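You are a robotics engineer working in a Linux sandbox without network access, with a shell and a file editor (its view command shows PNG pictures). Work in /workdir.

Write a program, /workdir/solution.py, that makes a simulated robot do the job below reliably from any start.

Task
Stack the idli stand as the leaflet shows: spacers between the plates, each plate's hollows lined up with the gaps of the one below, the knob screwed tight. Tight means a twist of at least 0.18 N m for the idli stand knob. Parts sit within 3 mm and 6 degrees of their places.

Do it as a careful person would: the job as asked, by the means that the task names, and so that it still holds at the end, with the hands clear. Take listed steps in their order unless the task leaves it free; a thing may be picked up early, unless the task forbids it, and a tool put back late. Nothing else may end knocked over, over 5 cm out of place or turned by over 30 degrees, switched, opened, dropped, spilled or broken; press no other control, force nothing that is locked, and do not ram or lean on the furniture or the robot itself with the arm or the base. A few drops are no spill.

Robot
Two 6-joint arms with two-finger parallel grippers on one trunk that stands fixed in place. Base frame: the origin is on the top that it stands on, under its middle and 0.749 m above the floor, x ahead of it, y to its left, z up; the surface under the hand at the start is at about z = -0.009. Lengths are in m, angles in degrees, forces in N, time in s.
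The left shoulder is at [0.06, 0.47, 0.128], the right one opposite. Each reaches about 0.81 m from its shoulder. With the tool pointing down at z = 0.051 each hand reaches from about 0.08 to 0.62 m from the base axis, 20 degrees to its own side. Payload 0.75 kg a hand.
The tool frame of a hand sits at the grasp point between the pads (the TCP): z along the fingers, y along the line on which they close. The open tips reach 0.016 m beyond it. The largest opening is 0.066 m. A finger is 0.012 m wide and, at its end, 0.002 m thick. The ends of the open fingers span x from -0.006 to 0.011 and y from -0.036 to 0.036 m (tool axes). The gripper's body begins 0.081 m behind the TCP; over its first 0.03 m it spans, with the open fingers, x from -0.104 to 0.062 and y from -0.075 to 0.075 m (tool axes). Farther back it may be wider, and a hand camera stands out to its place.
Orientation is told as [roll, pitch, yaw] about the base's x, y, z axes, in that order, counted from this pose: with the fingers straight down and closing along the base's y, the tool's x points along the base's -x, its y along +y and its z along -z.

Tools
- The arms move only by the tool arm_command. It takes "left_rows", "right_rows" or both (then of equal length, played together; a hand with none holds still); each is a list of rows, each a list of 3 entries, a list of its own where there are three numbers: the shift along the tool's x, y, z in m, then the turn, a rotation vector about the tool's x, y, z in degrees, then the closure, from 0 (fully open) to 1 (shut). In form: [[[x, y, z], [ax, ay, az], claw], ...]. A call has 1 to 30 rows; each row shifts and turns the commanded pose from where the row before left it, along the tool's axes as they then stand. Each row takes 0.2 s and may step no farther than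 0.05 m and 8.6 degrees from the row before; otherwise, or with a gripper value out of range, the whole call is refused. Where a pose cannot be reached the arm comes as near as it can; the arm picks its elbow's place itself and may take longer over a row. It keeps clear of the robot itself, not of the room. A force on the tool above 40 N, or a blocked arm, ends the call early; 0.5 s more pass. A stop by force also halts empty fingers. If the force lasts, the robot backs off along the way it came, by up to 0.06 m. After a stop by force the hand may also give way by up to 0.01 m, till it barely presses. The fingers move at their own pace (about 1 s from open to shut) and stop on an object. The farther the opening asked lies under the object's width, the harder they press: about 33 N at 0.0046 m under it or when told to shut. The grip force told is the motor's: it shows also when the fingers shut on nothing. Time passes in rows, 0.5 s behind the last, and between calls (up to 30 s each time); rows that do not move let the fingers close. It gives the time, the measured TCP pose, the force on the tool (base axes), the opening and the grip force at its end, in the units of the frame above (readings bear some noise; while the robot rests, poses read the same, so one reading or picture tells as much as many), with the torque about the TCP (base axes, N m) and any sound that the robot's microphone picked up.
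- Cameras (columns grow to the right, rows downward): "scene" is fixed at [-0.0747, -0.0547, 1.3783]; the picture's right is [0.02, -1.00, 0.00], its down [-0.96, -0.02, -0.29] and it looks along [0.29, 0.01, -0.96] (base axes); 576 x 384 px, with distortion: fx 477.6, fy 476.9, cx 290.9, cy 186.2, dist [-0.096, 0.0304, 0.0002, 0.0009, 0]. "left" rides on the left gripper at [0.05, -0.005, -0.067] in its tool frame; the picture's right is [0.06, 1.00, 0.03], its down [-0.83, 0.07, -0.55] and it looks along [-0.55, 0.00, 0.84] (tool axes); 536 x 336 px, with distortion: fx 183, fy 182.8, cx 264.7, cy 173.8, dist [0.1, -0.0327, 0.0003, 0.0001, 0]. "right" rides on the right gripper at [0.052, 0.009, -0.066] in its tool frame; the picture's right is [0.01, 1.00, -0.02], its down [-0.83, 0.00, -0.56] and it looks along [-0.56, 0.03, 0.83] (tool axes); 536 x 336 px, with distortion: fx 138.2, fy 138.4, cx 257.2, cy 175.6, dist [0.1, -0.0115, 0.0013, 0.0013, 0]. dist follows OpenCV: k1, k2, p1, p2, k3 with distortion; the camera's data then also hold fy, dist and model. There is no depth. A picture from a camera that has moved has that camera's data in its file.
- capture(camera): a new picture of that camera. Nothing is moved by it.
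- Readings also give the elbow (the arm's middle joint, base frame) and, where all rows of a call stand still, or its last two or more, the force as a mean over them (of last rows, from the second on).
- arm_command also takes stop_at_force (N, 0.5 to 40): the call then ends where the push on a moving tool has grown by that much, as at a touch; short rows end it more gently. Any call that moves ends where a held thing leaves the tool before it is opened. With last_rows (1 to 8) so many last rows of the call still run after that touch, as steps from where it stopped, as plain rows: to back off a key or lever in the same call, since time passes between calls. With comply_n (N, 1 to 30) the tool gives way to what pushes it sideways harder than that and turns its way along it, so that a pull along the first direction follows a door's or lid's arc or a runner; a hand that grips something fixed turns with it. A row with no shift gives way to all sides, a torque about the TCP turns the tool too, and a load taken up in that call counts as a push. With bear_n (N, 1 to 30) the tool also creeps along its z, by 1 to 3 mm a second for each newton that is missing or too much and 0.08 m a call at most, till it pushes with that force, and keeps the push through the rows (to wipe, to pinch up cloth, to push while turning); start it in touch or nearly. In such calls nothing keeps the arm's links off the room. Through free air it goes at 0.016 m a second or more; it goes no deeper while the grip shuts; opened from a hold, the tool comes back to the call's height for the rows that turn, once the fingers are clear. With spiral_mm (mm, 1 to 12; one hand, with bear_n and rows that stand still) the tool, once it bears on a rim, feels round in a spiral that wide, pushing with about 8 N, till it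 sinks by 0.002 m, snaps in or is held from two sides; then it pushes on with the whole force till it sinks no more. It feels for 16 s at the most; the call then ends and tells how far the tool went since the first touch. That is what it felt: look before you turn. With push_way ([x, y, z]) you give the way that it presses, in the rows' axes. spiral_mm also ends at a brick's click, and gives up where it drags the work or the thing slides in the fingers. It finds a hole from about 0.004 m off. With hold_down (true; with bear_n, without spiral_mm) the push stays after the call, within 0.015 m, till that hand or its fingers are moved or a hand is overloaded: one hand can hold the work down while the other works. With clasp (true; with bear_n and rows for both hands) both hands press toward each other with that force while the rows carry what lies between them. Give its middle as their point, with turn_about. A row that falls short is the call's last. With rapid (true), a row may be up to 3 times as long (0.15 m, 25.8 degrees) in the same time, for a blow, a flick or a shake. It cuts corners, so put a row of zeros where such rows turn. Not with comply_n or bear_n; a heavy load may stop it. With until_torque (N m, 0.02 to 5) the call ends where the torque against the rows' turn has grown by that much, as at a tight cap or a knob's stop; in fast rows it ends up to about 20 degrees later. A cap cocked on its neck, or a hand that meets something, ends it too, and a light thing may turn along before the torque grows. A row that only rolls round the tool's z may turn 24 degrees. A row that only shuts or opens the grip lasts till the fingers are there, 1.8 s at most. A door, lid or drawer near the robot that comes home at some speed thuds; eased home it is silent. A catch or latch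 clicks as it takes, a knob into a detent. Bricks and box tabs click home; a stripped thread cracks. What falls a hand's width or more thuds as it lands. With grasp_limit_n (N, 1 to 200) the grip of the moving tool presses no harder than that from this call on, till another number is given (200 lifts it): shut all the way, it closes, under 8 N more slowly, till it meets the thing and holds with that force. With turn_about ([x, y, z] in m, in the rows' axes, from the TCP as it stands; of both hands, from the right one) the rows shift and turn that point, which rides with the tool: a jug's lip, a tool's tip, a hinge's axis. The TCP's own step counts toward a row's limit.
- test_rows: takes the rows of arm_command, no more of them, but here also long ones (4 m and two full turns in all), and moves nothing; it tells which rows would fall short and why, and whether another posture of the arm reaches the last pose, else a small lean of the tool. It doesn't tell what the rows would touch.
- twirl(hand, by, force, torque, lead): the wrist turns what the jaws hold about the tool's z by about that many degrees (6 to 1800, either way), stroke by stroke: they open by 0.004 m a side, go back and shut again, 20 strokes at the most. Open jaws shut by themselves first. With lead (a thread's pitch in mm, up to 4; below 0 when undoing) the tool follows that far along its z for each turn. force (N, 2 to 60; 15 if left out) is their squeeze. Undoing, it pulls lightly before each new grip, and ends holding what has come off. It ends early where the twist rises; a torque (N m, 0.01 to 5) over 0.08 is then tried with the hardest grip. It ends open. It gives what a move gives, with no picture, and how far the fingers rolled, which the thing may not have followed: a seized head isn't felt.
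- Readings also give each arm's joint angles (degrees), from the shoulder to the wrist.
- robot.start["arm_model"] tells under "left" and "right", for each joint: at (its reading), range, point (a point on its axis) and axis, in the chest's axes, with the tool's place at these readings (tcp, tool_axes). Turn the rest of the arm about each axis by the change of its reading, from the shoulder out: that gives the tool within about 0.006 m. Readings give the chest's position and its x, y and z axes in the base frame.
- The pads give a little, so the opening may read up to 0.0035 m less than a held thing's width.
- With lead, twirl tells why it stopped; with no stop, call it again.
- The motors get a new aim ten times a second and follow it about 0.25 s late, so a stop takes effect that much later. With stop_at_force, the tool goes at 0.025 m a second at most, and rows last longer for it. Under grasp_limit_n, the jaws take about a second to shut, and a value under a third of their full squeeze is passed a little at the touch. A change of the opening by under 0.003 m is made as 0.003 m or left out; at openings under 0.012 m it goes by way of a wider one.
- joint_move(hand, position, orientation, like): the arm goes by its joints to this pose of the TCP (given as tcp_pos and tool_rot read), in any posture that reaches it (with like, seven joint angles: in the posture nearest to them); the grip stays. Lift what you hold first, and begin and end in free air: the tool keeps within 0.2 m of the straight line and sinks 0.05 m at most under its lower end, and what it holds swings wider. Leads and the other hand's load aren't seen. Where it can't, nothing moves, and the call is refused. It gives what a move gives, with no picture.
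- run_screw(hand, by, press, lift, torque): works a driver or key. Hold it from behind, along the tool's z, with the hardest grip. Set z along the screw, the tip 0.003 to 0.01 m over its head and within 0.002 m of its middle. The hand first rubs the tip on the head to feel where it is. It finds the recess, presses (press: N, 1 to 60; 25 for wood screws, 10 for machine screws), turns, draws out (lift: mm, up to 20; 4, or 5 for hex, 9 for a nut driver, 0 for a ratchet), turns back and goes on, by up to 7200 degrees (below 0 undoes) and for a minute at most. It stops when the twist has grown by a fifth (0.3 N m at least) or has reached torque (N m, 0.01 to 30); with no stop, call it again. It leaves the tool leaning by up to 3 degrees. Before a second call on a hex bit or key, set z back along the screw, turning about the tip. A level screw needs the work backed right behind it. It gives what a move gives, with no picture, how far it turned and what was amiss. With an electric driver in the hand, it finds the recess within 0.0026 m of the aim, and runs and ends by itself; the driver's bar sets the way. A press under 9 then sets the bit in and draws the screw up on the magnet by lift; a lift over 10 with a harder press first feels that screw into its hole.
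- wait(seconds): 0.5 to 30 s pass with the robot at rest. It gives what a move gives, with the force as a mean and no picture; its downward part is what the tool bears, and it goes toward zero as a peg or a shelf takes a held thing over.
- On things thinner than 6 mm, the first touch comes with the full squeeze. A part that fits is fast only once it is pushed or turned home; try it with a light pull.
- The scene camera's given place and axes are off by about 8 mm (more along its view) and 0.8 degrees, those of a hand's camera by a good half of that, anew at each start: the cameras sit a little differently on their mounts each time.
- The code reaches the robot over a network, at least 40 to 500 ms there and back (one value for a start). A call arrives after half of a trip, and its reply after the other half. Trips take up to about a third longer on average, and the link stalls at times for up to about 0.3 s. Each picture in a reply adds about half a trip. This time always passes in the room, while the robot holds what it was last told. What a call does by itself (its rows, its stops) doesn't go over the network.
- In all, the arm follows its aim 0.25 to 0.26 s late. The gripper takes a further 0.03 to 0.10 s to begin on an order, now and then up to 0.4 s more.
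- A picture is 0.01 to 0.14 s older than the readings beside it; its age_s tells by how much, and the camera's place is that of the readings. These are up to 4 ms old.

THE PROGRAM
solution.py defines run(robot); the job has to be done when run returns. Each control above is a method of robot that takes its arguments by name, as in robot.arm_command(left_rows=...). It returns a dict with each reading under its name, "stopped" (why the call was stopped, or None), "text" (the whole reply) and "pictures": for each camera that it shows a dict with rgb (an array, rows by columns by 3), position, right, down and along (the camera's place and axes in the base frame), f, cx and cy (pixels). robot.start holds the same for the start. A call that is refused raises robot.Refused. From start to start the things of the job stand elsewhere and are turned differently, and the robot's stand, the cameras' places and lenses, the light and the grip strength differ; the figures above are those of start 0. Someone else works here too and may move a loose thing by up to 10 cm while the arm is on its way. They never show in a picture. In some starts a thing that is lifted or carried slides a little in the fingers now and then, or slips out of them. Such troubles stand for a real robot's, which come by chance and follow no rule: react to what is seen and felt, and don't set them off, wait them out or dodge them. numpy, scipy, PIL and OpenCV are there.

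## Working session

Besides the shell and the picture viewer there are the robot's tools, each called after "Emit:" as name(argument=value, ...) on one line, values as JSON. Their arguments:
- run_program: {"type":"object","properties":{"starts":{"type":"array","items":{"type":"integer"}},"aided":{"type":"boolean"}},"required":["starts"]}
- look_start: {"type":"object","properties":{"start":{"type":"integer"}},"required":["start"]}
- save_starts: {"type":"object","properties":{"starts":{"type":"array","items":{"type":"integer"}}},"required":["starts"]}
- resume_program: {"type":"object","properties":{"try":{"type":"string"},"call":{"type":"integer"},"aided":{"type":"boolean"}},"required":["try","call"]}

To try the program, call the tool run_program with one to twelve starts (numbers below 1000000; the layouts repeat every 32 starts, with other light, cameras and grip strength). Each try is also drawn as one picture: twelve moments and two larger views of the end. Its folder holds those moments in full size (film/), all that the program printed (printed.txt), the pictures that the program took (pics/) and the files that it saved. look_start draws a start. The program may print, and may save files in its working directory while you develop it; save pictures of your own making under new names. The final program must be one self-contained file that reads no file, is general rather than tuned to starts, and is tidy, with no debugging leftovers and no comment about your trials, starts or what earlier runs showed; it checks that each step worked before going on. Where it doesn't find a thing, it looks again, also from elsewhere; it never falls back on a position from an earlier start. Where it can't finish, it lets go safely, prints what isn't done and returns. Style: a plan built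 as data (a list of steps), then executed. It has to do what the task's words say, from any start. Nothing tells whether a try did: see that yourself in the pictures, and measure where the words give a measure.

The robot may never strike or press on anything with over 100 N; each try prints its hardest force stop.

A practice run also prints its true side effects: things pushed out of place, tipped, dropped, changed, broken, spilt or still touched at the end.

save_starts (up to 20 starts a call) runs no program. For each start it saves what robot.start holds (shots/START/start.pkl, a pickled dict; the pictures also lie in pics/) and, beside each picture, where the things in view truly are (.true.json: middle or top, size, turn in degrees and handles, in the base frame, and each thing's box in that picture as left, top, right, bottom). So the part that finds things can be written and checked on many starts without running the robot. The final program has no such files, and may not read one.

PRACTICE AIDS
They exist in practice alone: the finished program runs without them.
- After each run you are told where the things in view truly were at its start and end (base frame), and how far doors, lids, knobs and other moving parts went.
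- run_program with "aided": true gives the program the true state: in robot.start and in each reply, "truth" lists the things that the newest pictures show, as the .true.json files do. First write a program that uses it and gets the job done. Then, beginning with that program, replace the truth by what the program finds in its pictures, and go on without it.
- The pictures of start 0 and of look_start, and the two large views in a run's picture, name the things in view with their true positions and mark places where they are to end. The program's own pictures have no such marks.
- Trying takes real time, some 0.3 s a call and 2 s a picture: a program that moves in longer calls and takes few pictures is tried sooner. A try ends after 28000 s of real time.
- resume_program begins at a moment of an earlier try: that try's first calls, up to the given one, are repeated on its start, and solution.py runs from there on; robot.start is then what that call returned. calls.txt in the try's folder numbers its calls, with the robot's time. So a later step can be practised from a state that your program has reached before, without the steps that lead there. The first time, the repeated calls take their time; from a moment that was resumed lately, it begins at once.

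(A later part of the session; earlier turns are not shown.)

```bash
cd /workdir && ls && wc -l src/*.py dev/*.py && cat dev/build.sh && cat src/p1_geom.py src/p2_view.py
```

```text
__pycache__
dev
old
pics
runs
shots
solution.py
src
start0
v
   182 src/p1_geom.py
   179 src/p2_view.py
   178 src/p3_plate.py
   217 src/p4_parts.py
   135 src/p5_arm.py
   345 src/p6_bench.py
    81 dev/ana1.py
    39 dev/ana2.py
    31 dev/base.py
    24 dev/e1.py
    23 dev/e2.py
    34 dev/e3.py
    14 dev/e4.py
    66 dev/e5.py
    17 dev/e6.py
    98 dev/e7.py
    38 dev/e8.py
    24 dev/e9.py
    36 dev/hook.py
    41 dev/kin.py
    18 dev/load.py
    20 dev/mont.py
     9 dev/pics.py
    32 dev/trace.py
    25 dev/view.py
  1906 total
#!/bin/sh
# build.sh [experiment] : concatenates the parts (and the hook)
cd /workdir
if [ "$1" = final ]; then cat src/p*.py > solution.py
elif [ -f "dev/$1.py" ]; then cat src/p*.py dev/$1.py dev/hook.py > solution.py
else (cat src/p*.py; echo "VERBOSE = ${1:-1}"; cat dev/hook.py dev/trace.py) > solution.py; fi
python -m pyflakes solution.py 2>/dev/null || python -m py_compile solution.py; wc -l solution.py
"""Stack the idli stand: plates and spacers onto the rod, then the knob, screwed tight.

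Each hand first calibrates its camera on its own fingers and its joints on the plates.
Parts are then taken by a leaning hand, so that the rod can pass beside the gripper's
body, and are led all the way down the rod. Every step is checked in a picture.
"""
import itertools
from dataclasses import dataclass

import cv2
import numpy as np
from scipy import ndimage
from scipy.optimize import least_squares

# Shapes of the parts at scale 1 (m). The scale itself is measured in each run.
PLATE_R, PLATE_H, SHEET_H, RIM_H = 0.0811, 0.0243, 0.0129, 0.0148
HOLLOW_R, HOLLOW_OUT, HOLLOW_H = 0.03, 0.0473, 0.0131
HUB_R, SPACER_R, SPACER_H = 0.0107, 0.0109, 0.0132
BORE_R, MOUTH_R, MOUTH_DEPTH = 0.00425, 0.0053, 0.0015
KNOB_R, KNOB_H, KNOB_HEAD_H, BOSS_R = 0.0154, 0.025, 0.012, 0.0107
KNOB_LEAD_IN, PITCH = 0.0075, 0.00115
FOOT_R, FOOT_EDGE_H, SEAT_H = 0.0573, 0.009, 0.029
ROD_R, ROD_H, THREAD_R, THREAD_H = 0.0034, 0.179, 0.0039, 0.022

# The gripper (m): its opening, and where the fingertips are along the tool's z and x.
FULL_OPENING, TIP, PAD_X = 0.066, 0.016, 0.003

JOINT_STIFFNESS = 265, 227  # of shoulder and elbow (N m per rad)

TRAVEL = 0.25  # height over the board (m) at which a hand and its load clear the rod
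PRESS, TWIST = 18, 0.3  # push that keeps the stand from spinning (N), twist given to the knob (N m)

UP = np.array([0.0, 0.0, 1.0])
DEG = np.pi / 180
LEAN = 30 * DEG


class Trouble(Exception):
    """A step did not work out."""


# ---------------------------------------------------------------- geometry

def rot(vector):
    return cv2.Rodrigues(np.asarray(vector, float))[0]


def rotvec(matrix):
    v = np.array([matrix[2, 1] - matrix[1, 2], matrix[0, 2] - matrix[2, 0], matrix[1, 0] - matrix[0, 1]]) / 2
    sine = np.linalg.norm(v)
    return v * np.arctan2(sine, (np.trace(matrix) - 1) / 2) / max(sine, 1e-12)


def rot_y(a):
    c, s = np.cos(a), np.sin(a)
    return np.array([[c, 0, s], [0, 1, 0], [-s, 0, c]])


def rot_z(a):
    c, s = np.cos(a), np.sin(a)
    return np.array([[c, -s, 0], [s, c, 0], [0, 0, 1]])


def wrap(a, period=2 * np.pi):
    return (a + period / 2) % period - period / 2


def unit(v):
    return v / np.maximum(np.linalg.norm(v, axis=-1, keepdims=True), 1e-12)


def gap(a, b):
    """Level distance between two places."""
    return float(np.hypot(a[0] - b[0], a[1] - b[1]))


def ring(n, radius=1.0, height=0.0):
    a = np.arange(n) * 2 * np.pi / n
    return np.c_[radius * np.cos(a), radius * np.sin(a), np.full(n, height)]


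@dataclass
class Pose:
    p: np.ndarray
    R: np.ndarray

    def __matmul__(self, other):
        return Pose(self.p + self.R @ other.p, self.R @ other.R)

    def __call__(self, points):
        return np.asarray(points) @ self.R.T + self.p

    def inverse(self):
        return Pose(-self.R.T @ self.p, self.R.T)

    def shifted(self, by):
        return Pose(self.p + by, self.R)

    def nudged(self, x):
        """Shifted by x[:3] and turned about its own origin by x[3:6]."""
        return Pose(self.p + x[:3], rot(x[3:6]) @ self.R)

    @property
    def yaw(self):
        return np.arctan2(self.R[1, 0] - self.R[0, 1], self.R[0, 0] + self.R[1, 1])

    @property
    def tilt(self):
        return np.arccos(np.clip(self.R[2, 2], -1, 1))


def upright(xy, z, yaw=0.0):
    return Pose(np.array([xy[0], xy[1], z]), rot_z(yaw))


def tool_pose(xy, z, heading, lean):
    """Fingers down, then swung by `lean` toward the direction `heading`."""
    return Pose(np.array([xy[0], xy[1], z]), rot_z(heading) @ rot_y(np.pi - lean))


def soften(residuals, width):
    """Residuals whose squares grow only slowly beyond `width`."""
    return np.sign(residuals) * width * np.sqrt(np.log1p((residuals / width) ** 2))


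def solve(residuals, start, spread, mean=0.0):
    """Least squares under a Gaussian prior; gives the values and their covariance."""
    spread = np.asarray(spread, float)
    result = least_squares(lambda z: np.r_[residuals(mean + (z - 1) * spread), z - 1],
                           (start - mean) / spread + 1, method='lm', diff_step=1e-5, xtol=1e-5, ftol=1e-5)
    covariance = np.linalg.inv(result.jac.T @ result.jac) * np.outer(spread, spread)
    return mean + (result.x - 1) * spread, covariance


class Chain:
    """Kinematics of one arm: waist, shoulder, elbow and a roll-pitch-roll wrist."""

    def __init__(self, model, chest):
        shoulder, elbow, wrist = np.array(model['point'])[[1, 3, 5]]
        self.shoulder = shoulder + chest
        self.upper = np.linalg.norm(elbow - shoulder)
        self.fore = np.linalg.norm(wrist - elbow)
        self.hand = np.linalg.norm(model['tcp'] - wrist)
        outward = np.cross(model['axis'][1], UP)
        self.crook = np.arctan2((elbow - shoulder) @ outward, (elbow - shoulder)[2]) - model['at'][1] * DEG
        self.low, self.high = np.array(model['range'])[[0, 1, 3, 4, 5, 6]].T * DEG

    def links(self, q):
        """The elbow's and the wrist's frames and the tool's pose."""
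        waist = rot_z(q[0])
        elbow = Pose(self.shoulder + self.upper * (waist @ rot_y(q[1] + self.crook))[:, 2],
                     waist @ rot_y(q[1] + q[2]))
        wrist = Pose(elbow.p + self.fore * elbow.R[:, 2], elbow.R @ rot_z(q[3]))
        R = wrist.R @ rot_y(q[4]) @ rot_z(q[5])
        return elbow, wrist, Pose(wrist.p + self.hand * R[:, 2], R)

    def forward(self, q):
        return self.links(q)[2]

    def inverse(self, pose):
        """Joints for a pose; beyond reach the elbow comes out straight."""
        w = pose.p - self.hand * pose.R[:, 2] - self.shoulder
        bend = np.arccos(np.clip((w @ w - self.upper ** 2 - self.fore ** 2) / (2 * self.upper * self.fore), -1, 1))
        rise = np.arctan2(self.fore * np.sin(bend), self.upper + self.fore * np.cos(bend))
        q = [np.arctan2(w[1], w[0]), np.arctan2(np.hypot(w[0], w[1]), w[2]) - rise - self.crook, bend + self.crook]
        M = (rot_z(q[0]) @ rot_y(q[1] + q[2])).T @ pose.R
        return np.array(q + [np.arctan2(M[1, 2], M[0, 2]), np.arccos(np.clip(M[2, 2], -1, 1)),
                             np.arctan2(M[2, 1], -M[2, 0])])

    def ease(self, q):
        """Angle left to the joints' ends, to a straight elbow and to a straight wrist."""
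        return min((q - self.low).min(), (self.high - q).min(), q[2] - self.crook - 12 * DEG, q[4] - 12 * DEG)

    def levers(self, q):
        """Lever arms of the hand's weight about the six joints."""
        elbow, wrist, tool = self.links(q)
        mass = tool([-0.024, 0.0, -0.09])
        joints = ((self.shoulder, elbow.R[:, 1]), (elbow.p, elbow.R[:, 1]),
                  (wrist.p, wrist.R[:, 2]), (wrist.p, wrist.R[:, 1]))
        return np.array([0] + [a[1] * (mass[0] - p[0]) - a[0] * (mass[1] - p[1]) for p, a in joints] + [0])


# ---------------------------------------------------------------- pictures

# One finger in tool axes, counted from its pad: the outline that the hand camera
# sees near the tip, and corners that enclose all of it.
FINGER_OUTLINE = np.array([[12.6, 18.0, -20], [5.1, 3.3, 16], [5.1, 0.5, 16], [-4.7, 0.5, 16], [-24.2, 5.8, -40]]) / 1000
FINGER_HULL = np.array([[x * side, y, z] for side in (-1, 1) for x, y, z in (
    (5.5, 0, 16), (5.5, 3.5, 16), (18, 3, -20), (15, 18, -20), (31, 6, -56), (31, 30, -56), (24, 6, -85), (24, 30, -85))]) / 1000


def both_fingers(points, opening):
    return [(points + [PAD_X, opening / 2, 0]) * [1, side, 1] for side in (-1, 1)]


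def sample(image, uv, outside=None):
    mode = dict(mode='nearest') if outside is None else dict(mode='constant', cval=outside)
    return ndimage.map_coordinates(image, [uv[..., 1], uv[..., 0]], order=1, **mode)


def camera_pose(picture):
    u, _, vt = np.linalg.svd(np.array([picture['right'], picture['down'], picture['along']], float).T)
    return Pose(np.array(picture['position'], float), u @ vt)


@dataclass
class Edges:
    """Edge points found in a picture for some of a model's points."""
    index: np.ndarray
    uv: np.ndarray
    normal: np.ndarray

    def only(self, wanted):
        keep = wanted[self.index]
        return Edges(self.index[keep], self.uv[keep], self.normal[keep])

    def misses(self, uv):
        return ((uv[self.index] - self.uv) * self.normal).sum(1)


class View:
    """A hand camera's picture with the joints at which it was taken."""

    def __init__(self, picture, model, opening):
        self.model, self.opening = model, opening
        self.rgb = np.asarray(picture['rgb'], np.float32)
        self.focal = np.array([picture['f'], picture.get('fy', picture['f'])])
        self.centre = np.array([picture['cx'], picture['cy']])
        self.dist = np.array(picture.get('dist', np.zeros(5)), float)
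        r = np.linspace(0, 3, 61)
        self.widest = r[np.argmax(r * self.bulge(r * r))] - 0.05
        self.q = model.chain.inverse(camera_pose(picture) @ model.told_mount.inverse())
        red, green, blue = self.rgb.transpose(2, 0, 1)
        self.grey = (red + green) / 2
        self.bright = self.rgb.max(2)
        self.steel = self.rgb.min(2)
        self.blue = (blue - red) / (blue + red + 20)
        cast = np.median(self.blue[self.steel >= np.percentile(self.steel, 94)])
        self.tint = np.minimum(np.abs(self.blue - np.clip(cast, -0.13, 0.13)) / 0.3, 1)
        self.place()

    def place(self):
        """Work out where the camera was, and what the fingers hide, from the calibration."""
        self.tool = self.model.tool(self.q)
        self.pose = self.tool @ self.model.mount()
        self.clear = np.pad(np.ones(np.subtract(self.grey.shape, 6), np.float32), 3)
        for corners in both_fingers(FINGER_HULL, self.opening):
            self.hide(self.tool(corners))

    def hide(self, corners):
        """Leave out what lies behind the convex body with these corners."""
        share = np.linspace(0, 1, 12)[:, None, None, None]
        uv = self.project((share * corners[:, None] + (1 - share) * corners).reshape(-1, 3))
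        hull = cv2.convexHull(uv.astype(np.int32))
        cv2.fillConvexPoly(self.clear, hull, 0)
        cv2.polylines(self.clear, [hull], True, 0, 4)

    def bulge(self, r2):
        return 1 + r2 * (self.dist[0] + r2 * (self.dist[1] + r2 * self.dist[4]))

    def pixels(self, c):
        """Pixels of points given in the camera's axes."""
        xy = c[..., :2] / np.maximum(c[..., 2], np.hypot(c[..., 0], c[..., 1]) / self.widest + 1e-9)[..., None]
        x, y = xy[..., 0], xy[..., 1]
        r2, (p1, p2) = x * x + y * y, self.dist[2:4]
        skew = np.stack([2 * p1 * x * y + p2 * (r2 + 2 * x * x), p1 * (r2 + 2 * y * y) + 2 * p2 * x * y], -1)
        return (xy * self.bulge(r2)[..., None] + skew) * self.focal + self.centre

    def project(self, points):
        return self.pixels((points - self.pose.p) @ self.pose.R)

    def shows(self, points):
        c = (points - self.pose.p) @ self.pose.R
        ahead = c[..., 2] * self.widest > np.hypot(c[..., 0], c[..., 1])
        return ahead & (sample(self.clear, self.pixels(c), 0) > 0.9)

    def flatten(self, pose, half, step):
        """A grid on the xy plane of `pose`: its points, their pixels, and which are in sight."""
        nx, ny = np.round(np.broadcast_to(half, 2) / step).astype(int)
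        points = pose(np.mgrid[-nx:nx + 1, -ny:ny + 1, 0:1][..., 0].transpose(1, 2, 0) * step)
        return points, self.project(points), self.shows(points)


def find_edges(image, uv, normal, reach, least, either_way=False):
    """Where `image` falls most steeply along each normal, within `reach` pixels."""
    steps = np.arange(-reach - 1, reach + 1.01, 0.2)
    lines = uv[:, None] + normal[:, None] * steps[:, None]
    fall = -5 * ndimage.gaussian_filter1d(sample(image, lines), 3, axis=1, order=1, mode='nearest')
    if either_way:
        fall = np.abs(fall)
    rows, best = np.arange(len(uv)), fall[:, 5:-5].argmax(1) + 5
    found = lines[rows, best]
    good = (fall[rows, best] > least) & (best > 5) & (best < len(steps) - 6)
    good &= ((found > 2) & (found < np.array(image.shape[::-1]) - 3)).all(1)
    return Edges(rows, found, normal).only(good)


def loop_edges(image, uv, reach, least, either_way=False):
    """Edges of a patch, given by pixels round it, that is brighter than what lies beyond."""
    along = np.roll(uv, -1, 0) - np.roll(uv, 1, 0)
    return find_edges(image, uv, unit(np.c_[-along[:, 1], along[:, 0]]), reach, least, either_way)


def around(image, radius, n=8):
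    """The image as seen `radius` cells away in n directions."""
    size = image.shape[::-1]
    return np.array([cv2.warpAffine(image, np.array([[1, 0, -y], [0, 1, -x]]), size, borderMode=cv2.BORDER_REPLICATE)
                     for x, y, _ in ring(n, radius)])


def blur(image, sigma):
    return cv2.GaussianBlur(image, (0, 0), sigma)


def peaks(score, least, spacing):
    """Cells where the score has a local top, best first."""
    cells = np.argwhere((score > least) & (score == ndimage.maximum_filter(score, spacing)))
    return cells[np.argsort(-score[tuple(cells.T)])]


def finger_outline(opening):
    """Points on both fingers' outlines, and a neighbour of each along the outline."""
    points, neighbours = [], []
    for side, corners in zip((1, -1), both_fingers(FINGER_OUTLINE, opening)):
        for a, b, n in ((0, 1, 20), (2, 3, 6), (3, 4, 20)):
            share = np.linspace(0, 1, n + 2)[1:-1, None]
            points.append(corners[a] + share * (corners[b] - corners[a]))
            neighbours.append(points[-1] + 0.01 * side * (corners[b] - corners[a]))
    return np.vstack(points), np.vstack(neighbours)


def fit_mount(views, told):
    """How the camera truly sits on the hand, from the fingers' outlines in its pictures."""
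    outlines = [finger_outline(view.opening) for view in views]

    def drawn(x):
        to_camera = told.nudged(x).inverse()
        for view, (points, neighbours) in zip(views, outlines):
            uv = view.pixels(to_camera(points))
            along = unit(view.pixels(to_camera(neighbours)) - uv)
            yield view, uv, np.c_[-along[:, 1], along[:, 0]]

    shifts = np.mgrid[-16:17:2, -16:17:2, -16:17:2].reshape(3, -1).T / 1000
    score = -20 * (shifts ** 2).sum(1)
    for (view, _, inward), (points, _) in zip(drawn(np.zeros(6)), outlines):
        uv = view.pixels((points - told.p - shifts[:, None]) @ told.R)
        light = np.log(np.clip(blur(view.bright, 1.2), 20, 130))
        score += np.clip(sample(light, uv - 3 * inward) - sample(light, uv + 3 * inward), -0.5, 0.5).mean(1)
    x = np.r_[shifts[score.argmax()], 0, 0, 0]
    for reach in (6, 4, 2, 2):
        found = [find_edges(view.bright, uv, inward, reach, 5) for view, uv, inward in drawn(x)]

        def misses(x):
            return np.concatenate([edges.misses(uv) for edges, (_, uv, _) in zip(found, drawn(x))])

        x, covariance = solve(lambda x: soften(misses(x), reach / 5) / 0.8, x, [0.005] * 3 + [0.007] * 3)
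    if (np.abs(misses(x)) < 0.8).sum() < 0.5 * sum(len(points) for points, _ in outlines):
        raise Trouble('the fingers do not show clearly in the hand camera')
    return x, covariance
```

```bash
cd /workdir && cat src/p5_arm.py src/p6_bench.py
```

```text
# ---------------------------------------------------------------- arms

def box(*sides):
    return np.array(list(itertools.product(*(np.linspace(*side) for side in sides))))


GRIPPER_BODY = np.vstack([box((-0.042, 0.045, 5), (-0.078, 0.078, 9), (-0.083, -0.135, 3)),
                          box((-0.105, -0.06, 3), (-0.025, 0.025, 3), (-0.1, -0.14, 2))])


def read_pose(reply, side):
    roll, pitch, yaw = np.array(reply[side + '_tool_rot']) * DEG
    return Pose(np.array(reply[side + '_tcp_pos'], float), rot_z(yaw) @ rot_y(pitch) @ rot([roll, 0, 0]) @ rot_y(np.pi))


class Arm:
    """Moves one arm, with all poses given as they truly are."""

    def __init__(self, robot, side):
        start, picture = robot.start, robot.start['pictures'][side]
        self.robot, self.side = robot, side
        self.chain = Chain(start['arm_model'][side], np.array(start['chest position']))
        self.aim = read_pose(start, side)
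        self.model = Model(self.chain, self.aim.inverse() @ camera_pose(picture))
        self.top_edge = unit(np.array([0, -picture['cy'], picture['f']]))
        self.claw = 0.0
        self.note(start)

    shoulder = property(lambda self: self.model.to_work(self.chain.shoulder))
    pose = property(lambda self: self.model.tool(self.q))
    wish = property(lambda self: self.model.tool(self.chain.inverse(self.aim)))

    def note(self, reply):
        self.q = self.chain.inverse(read_pose(reply, self.side))
        self.opening = reply[self.side + '_opening']
        self.twist = reply[self.side + '_ft_torque'][2]

    def look(self):
        return View(self.robot.capture(camera=self.side)['pictures'][self.side], self.model, self.opening)

    def holds(self, kind):
        return self.claw == 1 and abs(self.opening - 2 * kind.neck * self.model.scale) < 0.0045

    def bearing(self, place):
        return np.arctan2(place[1] - self.shoulder[1], place[0] - self.shoulder[0])

    def ease(self, pose):
        return self.chain.ease(self.model.joints(pose))

    def above(self, pose):
        """The pose raised to the height for travel, and drawn in as far as the reach needs."""
        high, outward = Pose(np.r_[pose.p[:2], max(pose.p[2], TRAVEL)], pose.R), rot_z(self.bearing(pose.p))[:, 0]
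        drawn_in = (high.shifted(-by * outward) for by in np.arange(0, 0.1, 0.01))
        return next((other for other in drawn_in if self.ease(other) > 5 * DEG), high)

    def viewpoint(self, point, z, heading, least_lean=0.0):
        """A pose at height z from which `point` shows between the fingertips and the picture's edge."""
        mount, poses = self.model.mount(), []
        for lean in np.arange(least_lean, 55 * DEG, 5 * DEG):
            tool = tool_pose((0, 0), z, heading, lean)
            gaze = tool.R @ ((mount.R @ self.top_edge + unit([PAD_X, 0, TIP] - mount.p)) * [1, 0, 1])
            eye = tool(mount.p)
            poses.append(tool.shifted(point - eye - gaze * (point[2] - eye[2]) / gaze[2]))
        return max(poses, key=lambda pose: min(self.ease(pose), 10 * DEG))

    def balls(self, pose, opening):
        """Middles and radii of balls that enclose the hand and the forearm with a margin."""
        share = np.linspace(0, 1, 5)[:, None, None]
        fingers = np.vstack(both_fingers((share * FINGER_HULL[:-2] + (1 - share) * FINGER_HULL[2:]).reshape(-1, 3), opening))
        camera = self.model.mount().p + box((0, 0, 1), (0, 0, 1), (0, -0.03, 3))
        elbow, wrist, _ = self.chain.links(self.model.joints(pose))
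        limb = self.model.stand(self.model.x)(np.linspace(elbow.p, wrist.p, 8))
        groups = [(pose(fingers), 0.002 + 0.05 * (TIP - fingers[:, 2])), (pose(GRIPPER_BODY), 0.008), (pose(camera), 0.018),
                  (pose(box((0, 0, 1), (0, 0, 1), (-0.14, -0.17, 2))), 0.045), (limb, 0.045)]
        return np.vstack([p for p, _ in groups]), np.concatenate([np.broadcast_to(r, len(p)) for p, r in groups])

    def send(self, aims):
        for first in range(0, len(aims), 30):
            rows = []
            for aim in aims[first:first + 30]:
                step, self.aim = self.aim.inverse() @ aim, aim
                rows.append([step.p.tolist(), (rotvec(step.R) / DEG).tolist(), self.claw])
            reply = self.robot.arm_command(**{self.side + '_rows': rows})
            self.note(reply)
            if reply['stopped']:
                self.aim = read_pose(reply, self.side)
                raise Trouble(reply['stopped'])

    def open(self, width):
        self.claw = float(np.clip(1 - width / FULL_OPENING, 0, 1))
        self.send([self.aim])

    def line(self, a, b, step):
        """Poses from a to b on which the wrist moves straight and the hand turns evenly."""
        back = np.array([0, 0, -self.chain.hand])
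        turn = rotvec(a.R.T @ b.R)
        n = int(max(np.linalg.norm(b.p - a.p) / step, np.linalg.norm(turn) / (8.1 * DEG))) + 1
        frames = [Pose(a(back) + s * (b(back) - a(back)), a.R @ rot(s * turn)) for s in np.arange(1, n + 1) / n]
        return [Pose(frame(-back), frame.R) for frame in frames]

    def go(self, *poses, step=0.025, press=0.0):
        """Go through the poses; `press` (N) winds up shoulder and elbow so that the hand pushes straight down."""
        path = [self.wish]
        for pose in poses:
            q = self.model.joints(pose)
            levers = [gap(self.chain.forward(q).p, joint) for joint in (self.chain.shoulder, self.chain.links(q)[0].p)]
            q[1:3] += press * np.array(levers) / JOINT_STIFFNESS
            path += self.line(path[-1], self.model.tool(q) if press else pose, step)
        self.send([self.chain.forward(self.model.joints(pose)) for pose in path[1:]])

    def travel(self, pose):
        self.go(self.above(self.wish), self.above(pose), pose)

    def feed(self, stations, point, tolerance, tries=8):
        """Go from station to station, each time aiming off by what the soft joints have fallen short so far."""
        lead = self.wish(point) - self.pose(point)
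        for k, station in enumerate(stations + stations[-1:] * tries):
            self.go(station.shifted(lead), step=0.006)
            miss = station(point) - self.pose(point)
            lead = lead + miss
            if np.abs(lead).max() > 0.016 or k + 1 >= len(stations) and np.linalg.norm(miss / tolerance) < 1:
                break

    def lower(self, stations, point):
        """Like feed, but downward and without pushing on: False if something is in the way."""
        lead = self.wish(point) - self.pose(point)
        for station in stations:
            self.go(station.shifted(lead), step=0.006)
            miss = station(point) - self.pose(point)
            if miss[2] < -0.0035:
                return False
            lead = lead + miss * [1, 1, 0.25]
        return True


# ---------------------------------------------------------------- the job

# Places on the table that a hand looks at: distance from its shoulder (m), and degrees toward the other arm.
SURVEY = ((0.28, 5), (0.17, 35), (0.39, 30), (0.29, 60), (0.46, 48), (0.42, 68), (0.58, 55), (0.62, 72))
# Close looks at plates: which plate (0 is the nearest), the hand's height (m), its heading and lean (degrees).
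CLOSE_LOOKS = ((1, 0.13, 0, 20), (0, 0.15, 45, 0), (0, 0.09, -30, 0), (0, 0.08, 30, 25))
# Where a part is tried on the rod: along and across the hand's heading (m).
THREADING_TRIES = ((0, 0), (0.003, 0), (-0.003, 0), (0, 0.003), (0, -0.003))


class Bench:
    """What is known of the work, and what can be done to it.

    Places are in the work frame: on the board under the foot's middle, with the board's axes.
    """

    def __init__(self, robot):
        self.arms = [Arm(robot, 'left'), Arm(robot, 'right')]
        self.loose, self.stacked, self.sighted = [], [], []
        self.held = None  # a Part with its top in the tool's axes
        self.rod, self.edges = np.zeros(2), None
        self.surveys = 0

    scale = property(lambda self: self.arm.model.scale)

    def level(self, count=None):
        """Height of the stack's top, or of the top of its first `count` parts."""
        return (SEAT_H + sum(kind.height for kind in self.stacked[:count])) * self.scale

    def missing(self, kind):
        return kind.count - self.stacked.count(kind) - sum(part.kind is kind for part in self.loose)

    def park(self, arm):
        pose = arm.model.to_work @ tool_pose(arm.chain.shoulder + [0.24, 0, 0], TRAVEL + 0.02, 0, 0)
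        if gap(arm.wish.p, pose.p) > 0.05:
            arm.travel(pose)

    def use(self, arm):
        for other in self.arms:
            if other is not arm:
                self.park(other)
        self.arm = arm

    # ---- room for the hand

    def obstacles(self, but=None):
        """Upright cylinders (x, y, radius, top) round the trunk, the stand and the loose parts."""
        trunk = self.arm.model.to_work.p[:2]
        wide = (PLATE_R, self.level(2 * self.stacked.count(PLATE) - 1)) if self.stacked else (FOOT_R + 0.014, SEAT_H)
        cylinders = [(*trunk, 0.03, 1.0), (*trunk, 0.06, 0.06), (*self.rod, wide[0] * self.scale + 0.003, wide[1]),
                     (*self.rod, HUB_R, ROD_H * self.scale)]
        for part in self.loose:
            if part is not but:
                x, y, top = part.top.p
                cylinders += [(x, y, part.kind.neck * self.scale, top), (x, y, part.kind.radius * self.scale, min(top, RIM_H))]
        return np.array(cylinders)

    def room(self, arm, pose, opening, but=None):
        """What is left between the arm and the things about, or the leaflet that leans behind the board."""
        middles, radii = arm.balls(pose, opening)
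        cylinders = self.obstacles(but)
        beside = np.linalg.norm(middles[:, None, :2] - cylinders[:, :2], axis=2) - cylinders[:, 2]
        apart = np.maximum(beside, middles[:, 2:] - cylinders[:, 3]).min(1)
        return (np.minimum(apart, self.edges[1] + 0.02 + 0.4 * middles[:, 2] - middles[:, 0]) - radii).min()

    def comfort(self, arm, pose):
        """How well the arm can work at this pose; None where it cannot."""
        ease = min(arm.ease(other) for other in [pose.shifted(-0.01 * UP)] + arm.line(pose, arm.above(pose), 0.06))
        reach = gap(pose.p, arm.shoulder)
        askew = wrap(np.arctan2(pose.R[1, 2], pose.R[0, 2]) - arm.bearing(pose.p))
        return min(ease / (15 * DEG), 1) - 0.5 * askew ** 2 - 10 * max(reach - 0.5, 0) if ease > 0 else None

    def grasps(self, arm, part):
        """Headings at which the arm can take the part, each with a score."""
        for heading in arm.bearing(part.top.p) + np.arange(-80, 81, 8) * DEG:
            pose = part.kind.grasp(part.top.p, heading)
            comfort = self.comfort(arm, pose)
            if comfort is not None:
                room = min(self.room(arm, other, part.kind.opening, part) for other in [pose] + arm.line(pose, arm.above(pose), 0.1))
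                if room > 0:
                    yield comfort + min(room / 0.008, 1), heading

    def rod_comfort(self, arm, kind, heading):
        """How well the arm can lead a part down the rod at this heading; None where it cannot."""
        high, low = (kind.grasp(np.r_[self.rod, z + kind.height], heading) for z in (ROD_H * self.scale + 0.03, self.level()))
        return self.comfort(arm, low) if arm.ease(high) > 8 * DEG and abs(wrap(heading - arm.bearing(self.rod))) < 50 * DEG else None

    def ways(self, part, yaw, arms):
        """Score, arm and the headings for taking the part and for bringing it onto the rod with this yaw."""
        for arm in arms:
            bearing = arm.bearing(self.rod)
            for score, heading in self.grasps(arm, part):
                options = [0, -20 * DEG, 20 * DEG] if yaw is None else [wrap(heading + yaw - part.top.yaw - bearing, np.pi / 2)]
                for option in options:
                    comfort = self.rod_comfort(arm, part.kind, bearing + option)
                    if comfort is not None:
                        yield score + 2 * comfort, arm, heading, bearing + option

    def free_places(self, kind):
        """Parts of this kind as they could lie on the board, the freest place first."""
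        cylinders = self.obstacles()
        places = box((self.edges[0] + 0.015 + kind.radius / 2, self.edges[1] - 0.015 - kind.radius, 8), (-0.3, 0.3, 25), (0, 0, 1))
        free = (np.linalg.norm(places[:, None, :2] - cylinders[:, :2], axis=2) - cylinders[:, 2]).min(1) - kind.radius * self.scale
        order = np.argsort(0.1 * np.linalg.norm(places, axis=1) - np.minimum(free, 0.035))
        return [Part(kind, upright(places[k], kind.height * self.scale)) for k in order if free[k] > 0.008]

    # ---- looking

    def survey(self):
        """Pictures of the table from the working hand, each time from somewhat other places."""
        arm, views = self.arm, []
        inward, swerve = -np.sign(arm.chain.shoulder[1]), (0, 0, 25, -25, -40, 40, 10)[self.surveys % 7] * DEG
        self.surveys += 1
        arm.claw = 0.0
        for reach, angle in SURVEY:
            point = arm.model.to_work(arm.chain.shoulder + reach * rot_z(inward * angle * DEG)[:, 0]) * [1, 1, 0]
            pose = arm.viewpoint(point, TRAVEL, arm.bearing(point) + swerve)
            if arm.ease(pose) > 0:
                arm.travel(pose)
                views.append(arm.look())
        return views

    def list_parts(self, views):
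        """Add what these views show to the sighted parts, and take the surest for the loose ones."""
        for view, (x, y, radius, top) in itertools.product(views, self.obstacles()[2:4]):
            view.hide(np.vstack([ring(12, radius), ring(12, radius, top)]) + [x, y, 0])
        self.sighted += find_parts(views)
        self.loose = []
        for _, part in sorted(self.sighted, key=lambda sighted: -sighted[0]):
            x, y, _ = part.top.p
            by_board = self.edges[0] - 0.12 < x < self.edges[1] + 0.03 and abs(y) < 0.49 and gap((x, y), self.rod) > FOOT_R
            distinct = all(gap((x, y), other.top.p) > 0.8 * (part.kind.radius + other.kind.radius) for other in self.loose)
            if by_board and distinct and self.missing(part.kind):
                self.loose.append(part)

    def take_stock(self):
        self.sighted = []
        for arm in sorted(self.arms, key=lambda arm: arm is not self.arm):
            self.use(arm)
            self.list_parts(self.survey())
            if not any(self.missing(kind) for kind in (PLATE, SPACER, KNOB)):
                break

    def calibrate(self, side):
        """Learn one arm's errors, and find the foot, the board and the parts with its camera."""
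        self.use(next(arm for arm in self.arms if arm.side == side))
        arm, model = self.arm, self.arm.model
        self.park(arm)
        arm.open(0.025)
        narrow, views = arm.look(), self.survey()
        model.set_mount(*fit_mount([narrow] + views[1:4], model.told_mount))
        model.tracks = []
        for view in views:
            model.learn(view, 0.05)
        plates = sorted((track['place'] * [1, 1, 0] for track in model.tracks), key=lambda place: gap(place, arm.shoulder))
        if len(plates) < 2:
            raise Trouble('the %s hand sees fewer than two plates' % side)
        for k, (which, z, heading, lean) in enumerate(CLOSE_LOOKS):
            heading = arm.bearing(plates[which]) - np.sign(arm.chain.shoulder[1]) * heading * DEG
            (arm.travel if k < 2 else arm.go)(arm.viewpoint(plates[which] + SHEET_H * UP, z, heading, lean * DEG))
            model.learn(arm.look(), 0.012)
        for view in views:
            view.place()
        yaw, edges = find_board(views)
        feet = [place for _, place in find_discs(views, lambda view: -view.tint, FOOT_R * model.scale, FOOT_EDGE_H)
                if all(gap(place, plate) > PLATE_R for plate in plates) and edges[0] < place @ rot_z(yaw)[:, 0] < edges[1]]
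        if not feet:
            raise Trouble('the %s hand does not see the foot on the board' % side)
        model.to_work = upright(feet[0], 0, yaw).inverse()
        self.edges = edges + model.to_work.p[0]
        for view in views:
            view.place()
        self.list_parts(views)

    def sight_rod(self, heading):
        """Measure the rod in the posture in which a part is to be put on it."""
        arm, top, views = self.arm, ROD_H * self.scale, []
        arm.claw = 0.0
        heights = np.linspace(max(self.level() + 0.002, top - 0.045), top - 0.003, 24)
        for sideways in (-0.04, 0, 0.04):
            pose = SPACER.grasp(np.r_[self.rod, top + 0.032] + sideways * rot_z(heading)[:, 1], heading)
            (arm.go if views else arm.travel)(pose)
            views.append(arm.look())
        rod, clearness = find_rod(views, self.rod, heights, 0.006 if self.stacked else 0.015)
        if clearness < 0.25:
            raise Trouble('the rod does not show where the stand was seen')
        self.rod = rod

    def sight_top_plate(self):
        """The pose of the uppermost plate on the stand, which has to lie at its height."""
        arm = self.arm
        arm.claw = 0.0
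        guess = upright(self.rod, self.level(2 * self.stacked.count(PLATE) - 1))
        for swerve in (0, 30 * DEG, -30 * DEG):
            arm.travel(arm.viewpoint(guess.p, TRAVEL - 0.01, arm.bearing(self.rod) + swerve))
            top = fit_part(arm.look(), [RIM], guess, [0.005, 0.005, 0.005, 0.01, 0.01, 0.05])
            if top is not None and abs(top.p[2] - guess.p[2]) < 0.006:
                self.rod = top.p[:2]
                return top
        raise Trouble('the top plate does not show at its place on the stand')

    def sight_held(self):
        """Measure anew how the held part sits in the fingers."""
        arm, kind, view = self.arm, self.held.kind, self.arm.look()
        top = kind.locate(view, view.tool @ self.held.top, 0.001 if kind is KNOB else 0.008, [0.002] * 3 + [0.025, 0.025, 0.05])
        if top is None or not arm.holds(kind) or top.tilt > 8 * DEG:
            raise Trouble('the %s does not sit right in the fingers' % kind.name)
        self.held.top = view.tool.inverse() @ top

    # ---- handling

    def pick(self, part, heading):
        arm, kind = self.arm, part.kind
        point = kind.hold().p

        def over(*heights):
            return [kind.grasp(part.top.p + z * UP, heading) for z in heights]

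        arm.claw = 1 - kind.opening / FULL_OPENING
        arm.travel(*over(0.045))
        for heights, half, spread in (((0.033,), 0.02, [0.01, 0.01, 0.0015]), ((0.02, 0.007), 0.006, [0.001] * 3)):
            arm.feed(over(*heights), point, 0.0025)
            top = kind.locate(arm.look(), part.top, half, spread + [0.006, 0.006, 0.05])
            if top is None or gap(top.p, part.top.p) > 0.7 * half or abs(wrap(top.yaw - part.top.yaw)) > 8 * DEG:
                raise Trouble('the %s does not lie as it was seen' % kind.name)
            part.top = top
        arm.feed(over(0.003, 0), point, 0.001, tries=4)
        self.loose.remove(part)
        self.held = Part(kind, arm.pose.inverse() @ part.top)
        self.held.top.p[1] = 0
        arm.open(0)
        if not arm.holds(kind):
            raise Trouble('the fingers did not close on the %s' % kind.name)
        crowding = max(2 * PLATE_R * self.scale + 0.02 - gap(top.p, self.rod), 0) if kind is PLATE and self.stacked else 0
        away = crowding * unit(np.r_[top.p[:2] - self.rod, 0])
        arm.go(*over(0.016), *(pose.shifted(away) for pose in over(0.024, 0.045)), step=0.01)

    def put_down(self, places):
        """Lay the held part on the first of these places that the working arm can get to."""
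        arm, kind, hold = self.arm, self.held.kind, self.held.top
        for place in places:
            _, heading = max(self.grasps(arm, place), default=(0, None))
            if heading is not None:
                break
        else:
            raise Trouble('there is no place to lay the %s down' % kind.name)
        place.top = upright(place.top.p, place.top.p[2], (kind.grasp(place.top.p, heading) @ hold).yaw)
        stations = [place.top.shifted(z * UP) @ hold.inverse() for z in (0.045, 0.03, 0.02, 0.012, 0.007, 0.003, 0, -0.001)]
        arm.travel(stations[0])
        arm.feed(stations[1:3], hold.p, 0.002)
        arm.lower(stations[3:], hold.p)
        self.release()
        self.loose.append(place)

    def release(self):
        arm, kind, self.held = self.arm, self.held.kind, None
        arm.open(kind.opening)
        clear = arm.pose.shifted(max(ROD_H * self.scale + 0.03 - arm.pose.p[2], 0.02) * UP)
        arm.go(clear if gap(clear.p, self.rod) < FOOT_R else arm.above(clear), step=0.015)

    def hand_over(self, kind):
        """Move a part that no arm can bring to the rod to where the arm nearest the rod can take it."""
        taker = min(self.arms, key=lambda arm: gap(arm.shoulder, self.rod))
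        grasps = [(score, arm, part, heading) for part in self.loose if part.kind is kind
                  for arm in self.arms for score, heading in self.grasps(arm, part)]
        if not grasps:
            raise Trouble('no %s is found that a hand can take' % kind.name)
        _, arm, part, heading = max(grasps, key=lambda grasp: grasp[0])
        self.use(arm)
        self.pick(part, heading)
        self.put_down(place for place in self.free_places(kind) if len(list(self.grasps(taker, place))) >= 8)

    def thread(self, heading, yaw):
        """Bring the held part onto the rod and lead it down to its seat."""
        arm, kind = self.arm, self.held.kind
        top = ROD_H * self.scale
        seat = top - KNOB_LEAD_IN if kind is KNOB else self.level()

        def stations(heights, offset=(0, 0)):
            """Poses of the tool that have the part's underside at these heights."""
            turn = (kind.grasp(np.zeros(3), heading) @ self.held.top).yaw
            turn += 0 if yaw is None else wrap(yaw - turn, np.pi / 2)
            place = self.rod + rot_z(heading)[:2, :2] @ offset
            return [upright(place, z + kind.height * self.scale, turn) @ self.held.top.inverse() for z in heights]

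        def underside():
            return arm.pose(self.held.top.p)[2] - kind.height * self.scale

        arm.travel(*stations([top + 0.025]))
        entered = max(seat, top - 0.012)
        for offset in THREADING_TRIES:
            self.sight_held()
            arm.feed(stations(top + np.array([0.015, 0.011, 0.008, 0.006, 0.004]), offset), self.held.top.p, [0.0007, 0.0007, 0.002])
            arm.lower(stations(np.arange(top + 0.002, entered - 0.002, -0.002), offset), self.held.top.p)
            if underside() < entered + 0.0035:
                break
            arm.go(*stations([top + 0.028], offset), step=0.008)
        else:
            raise Trouble('the %s does not go onto the rod' % kind.name)
        if seat < entered:
            heights = np.linspace(entered, seat + 0.004, int((entered - seat) / 0.012) + 2)[1:]
            arm.lower(stations([*heights, seat + 0.001, seat - 0.001], offset), self.held.top.p)
        if underside() > seat + 0.005 or not arm.holds(kind):
            raise Trouble('the %s did not get down to its seat' % kind.name)

    # ---- the steps of the plan

    def add(self, kind):
        """Put the next part of this kind on the stand."""
        below = self.sight_top_plate().yaw if self.stacked else np.pi / 4
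        yaw = self.wanted_yaw = below + np.pi / 4 if kind is PLATE else None
        for _ in range(2):
            ways = [(score - 5 * gap(part.top.p, self.rod), part, *way) for part in self.loose if part.kind is kind
                    for score, *way in self.ways(part, yaw, self.arms)]
            if ways:
                break
            self.hand_over(kind)
        else:
            raise Trouble('no arm can bring a %s to the rod' % kind.name)
        _, part, arm, heading, rod_heading = max(ways, key=lambda way: way[0])
        if arm is not self.arm:
            self.use(arm)
            if self.stacked:
                self.sight_top_plate()
        self.sight_rod(rod_heading)
        self.pick(part, heading)
        self.thread(rod_heading, yaw)
        self.stacked.append(kind)
        self.release()

    def line_up(self):
        top = self.sight_top_plate()
        print('yaw error %.1f' % (wrap(top.yaw - self.wanted_yaw, np.pi / 2) / DEG))


def run(robot):
    bench = Bench(robot)
    bench.calibrate('left')
    bench.calibrate('right')
    for kind in [PLATE, SPACER] * 3 + [PLATE, KNOB]:
        bench.add(kind)
        if kind is PLATE:
            bench.line_up()
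    bench.sight_top_plate()
```

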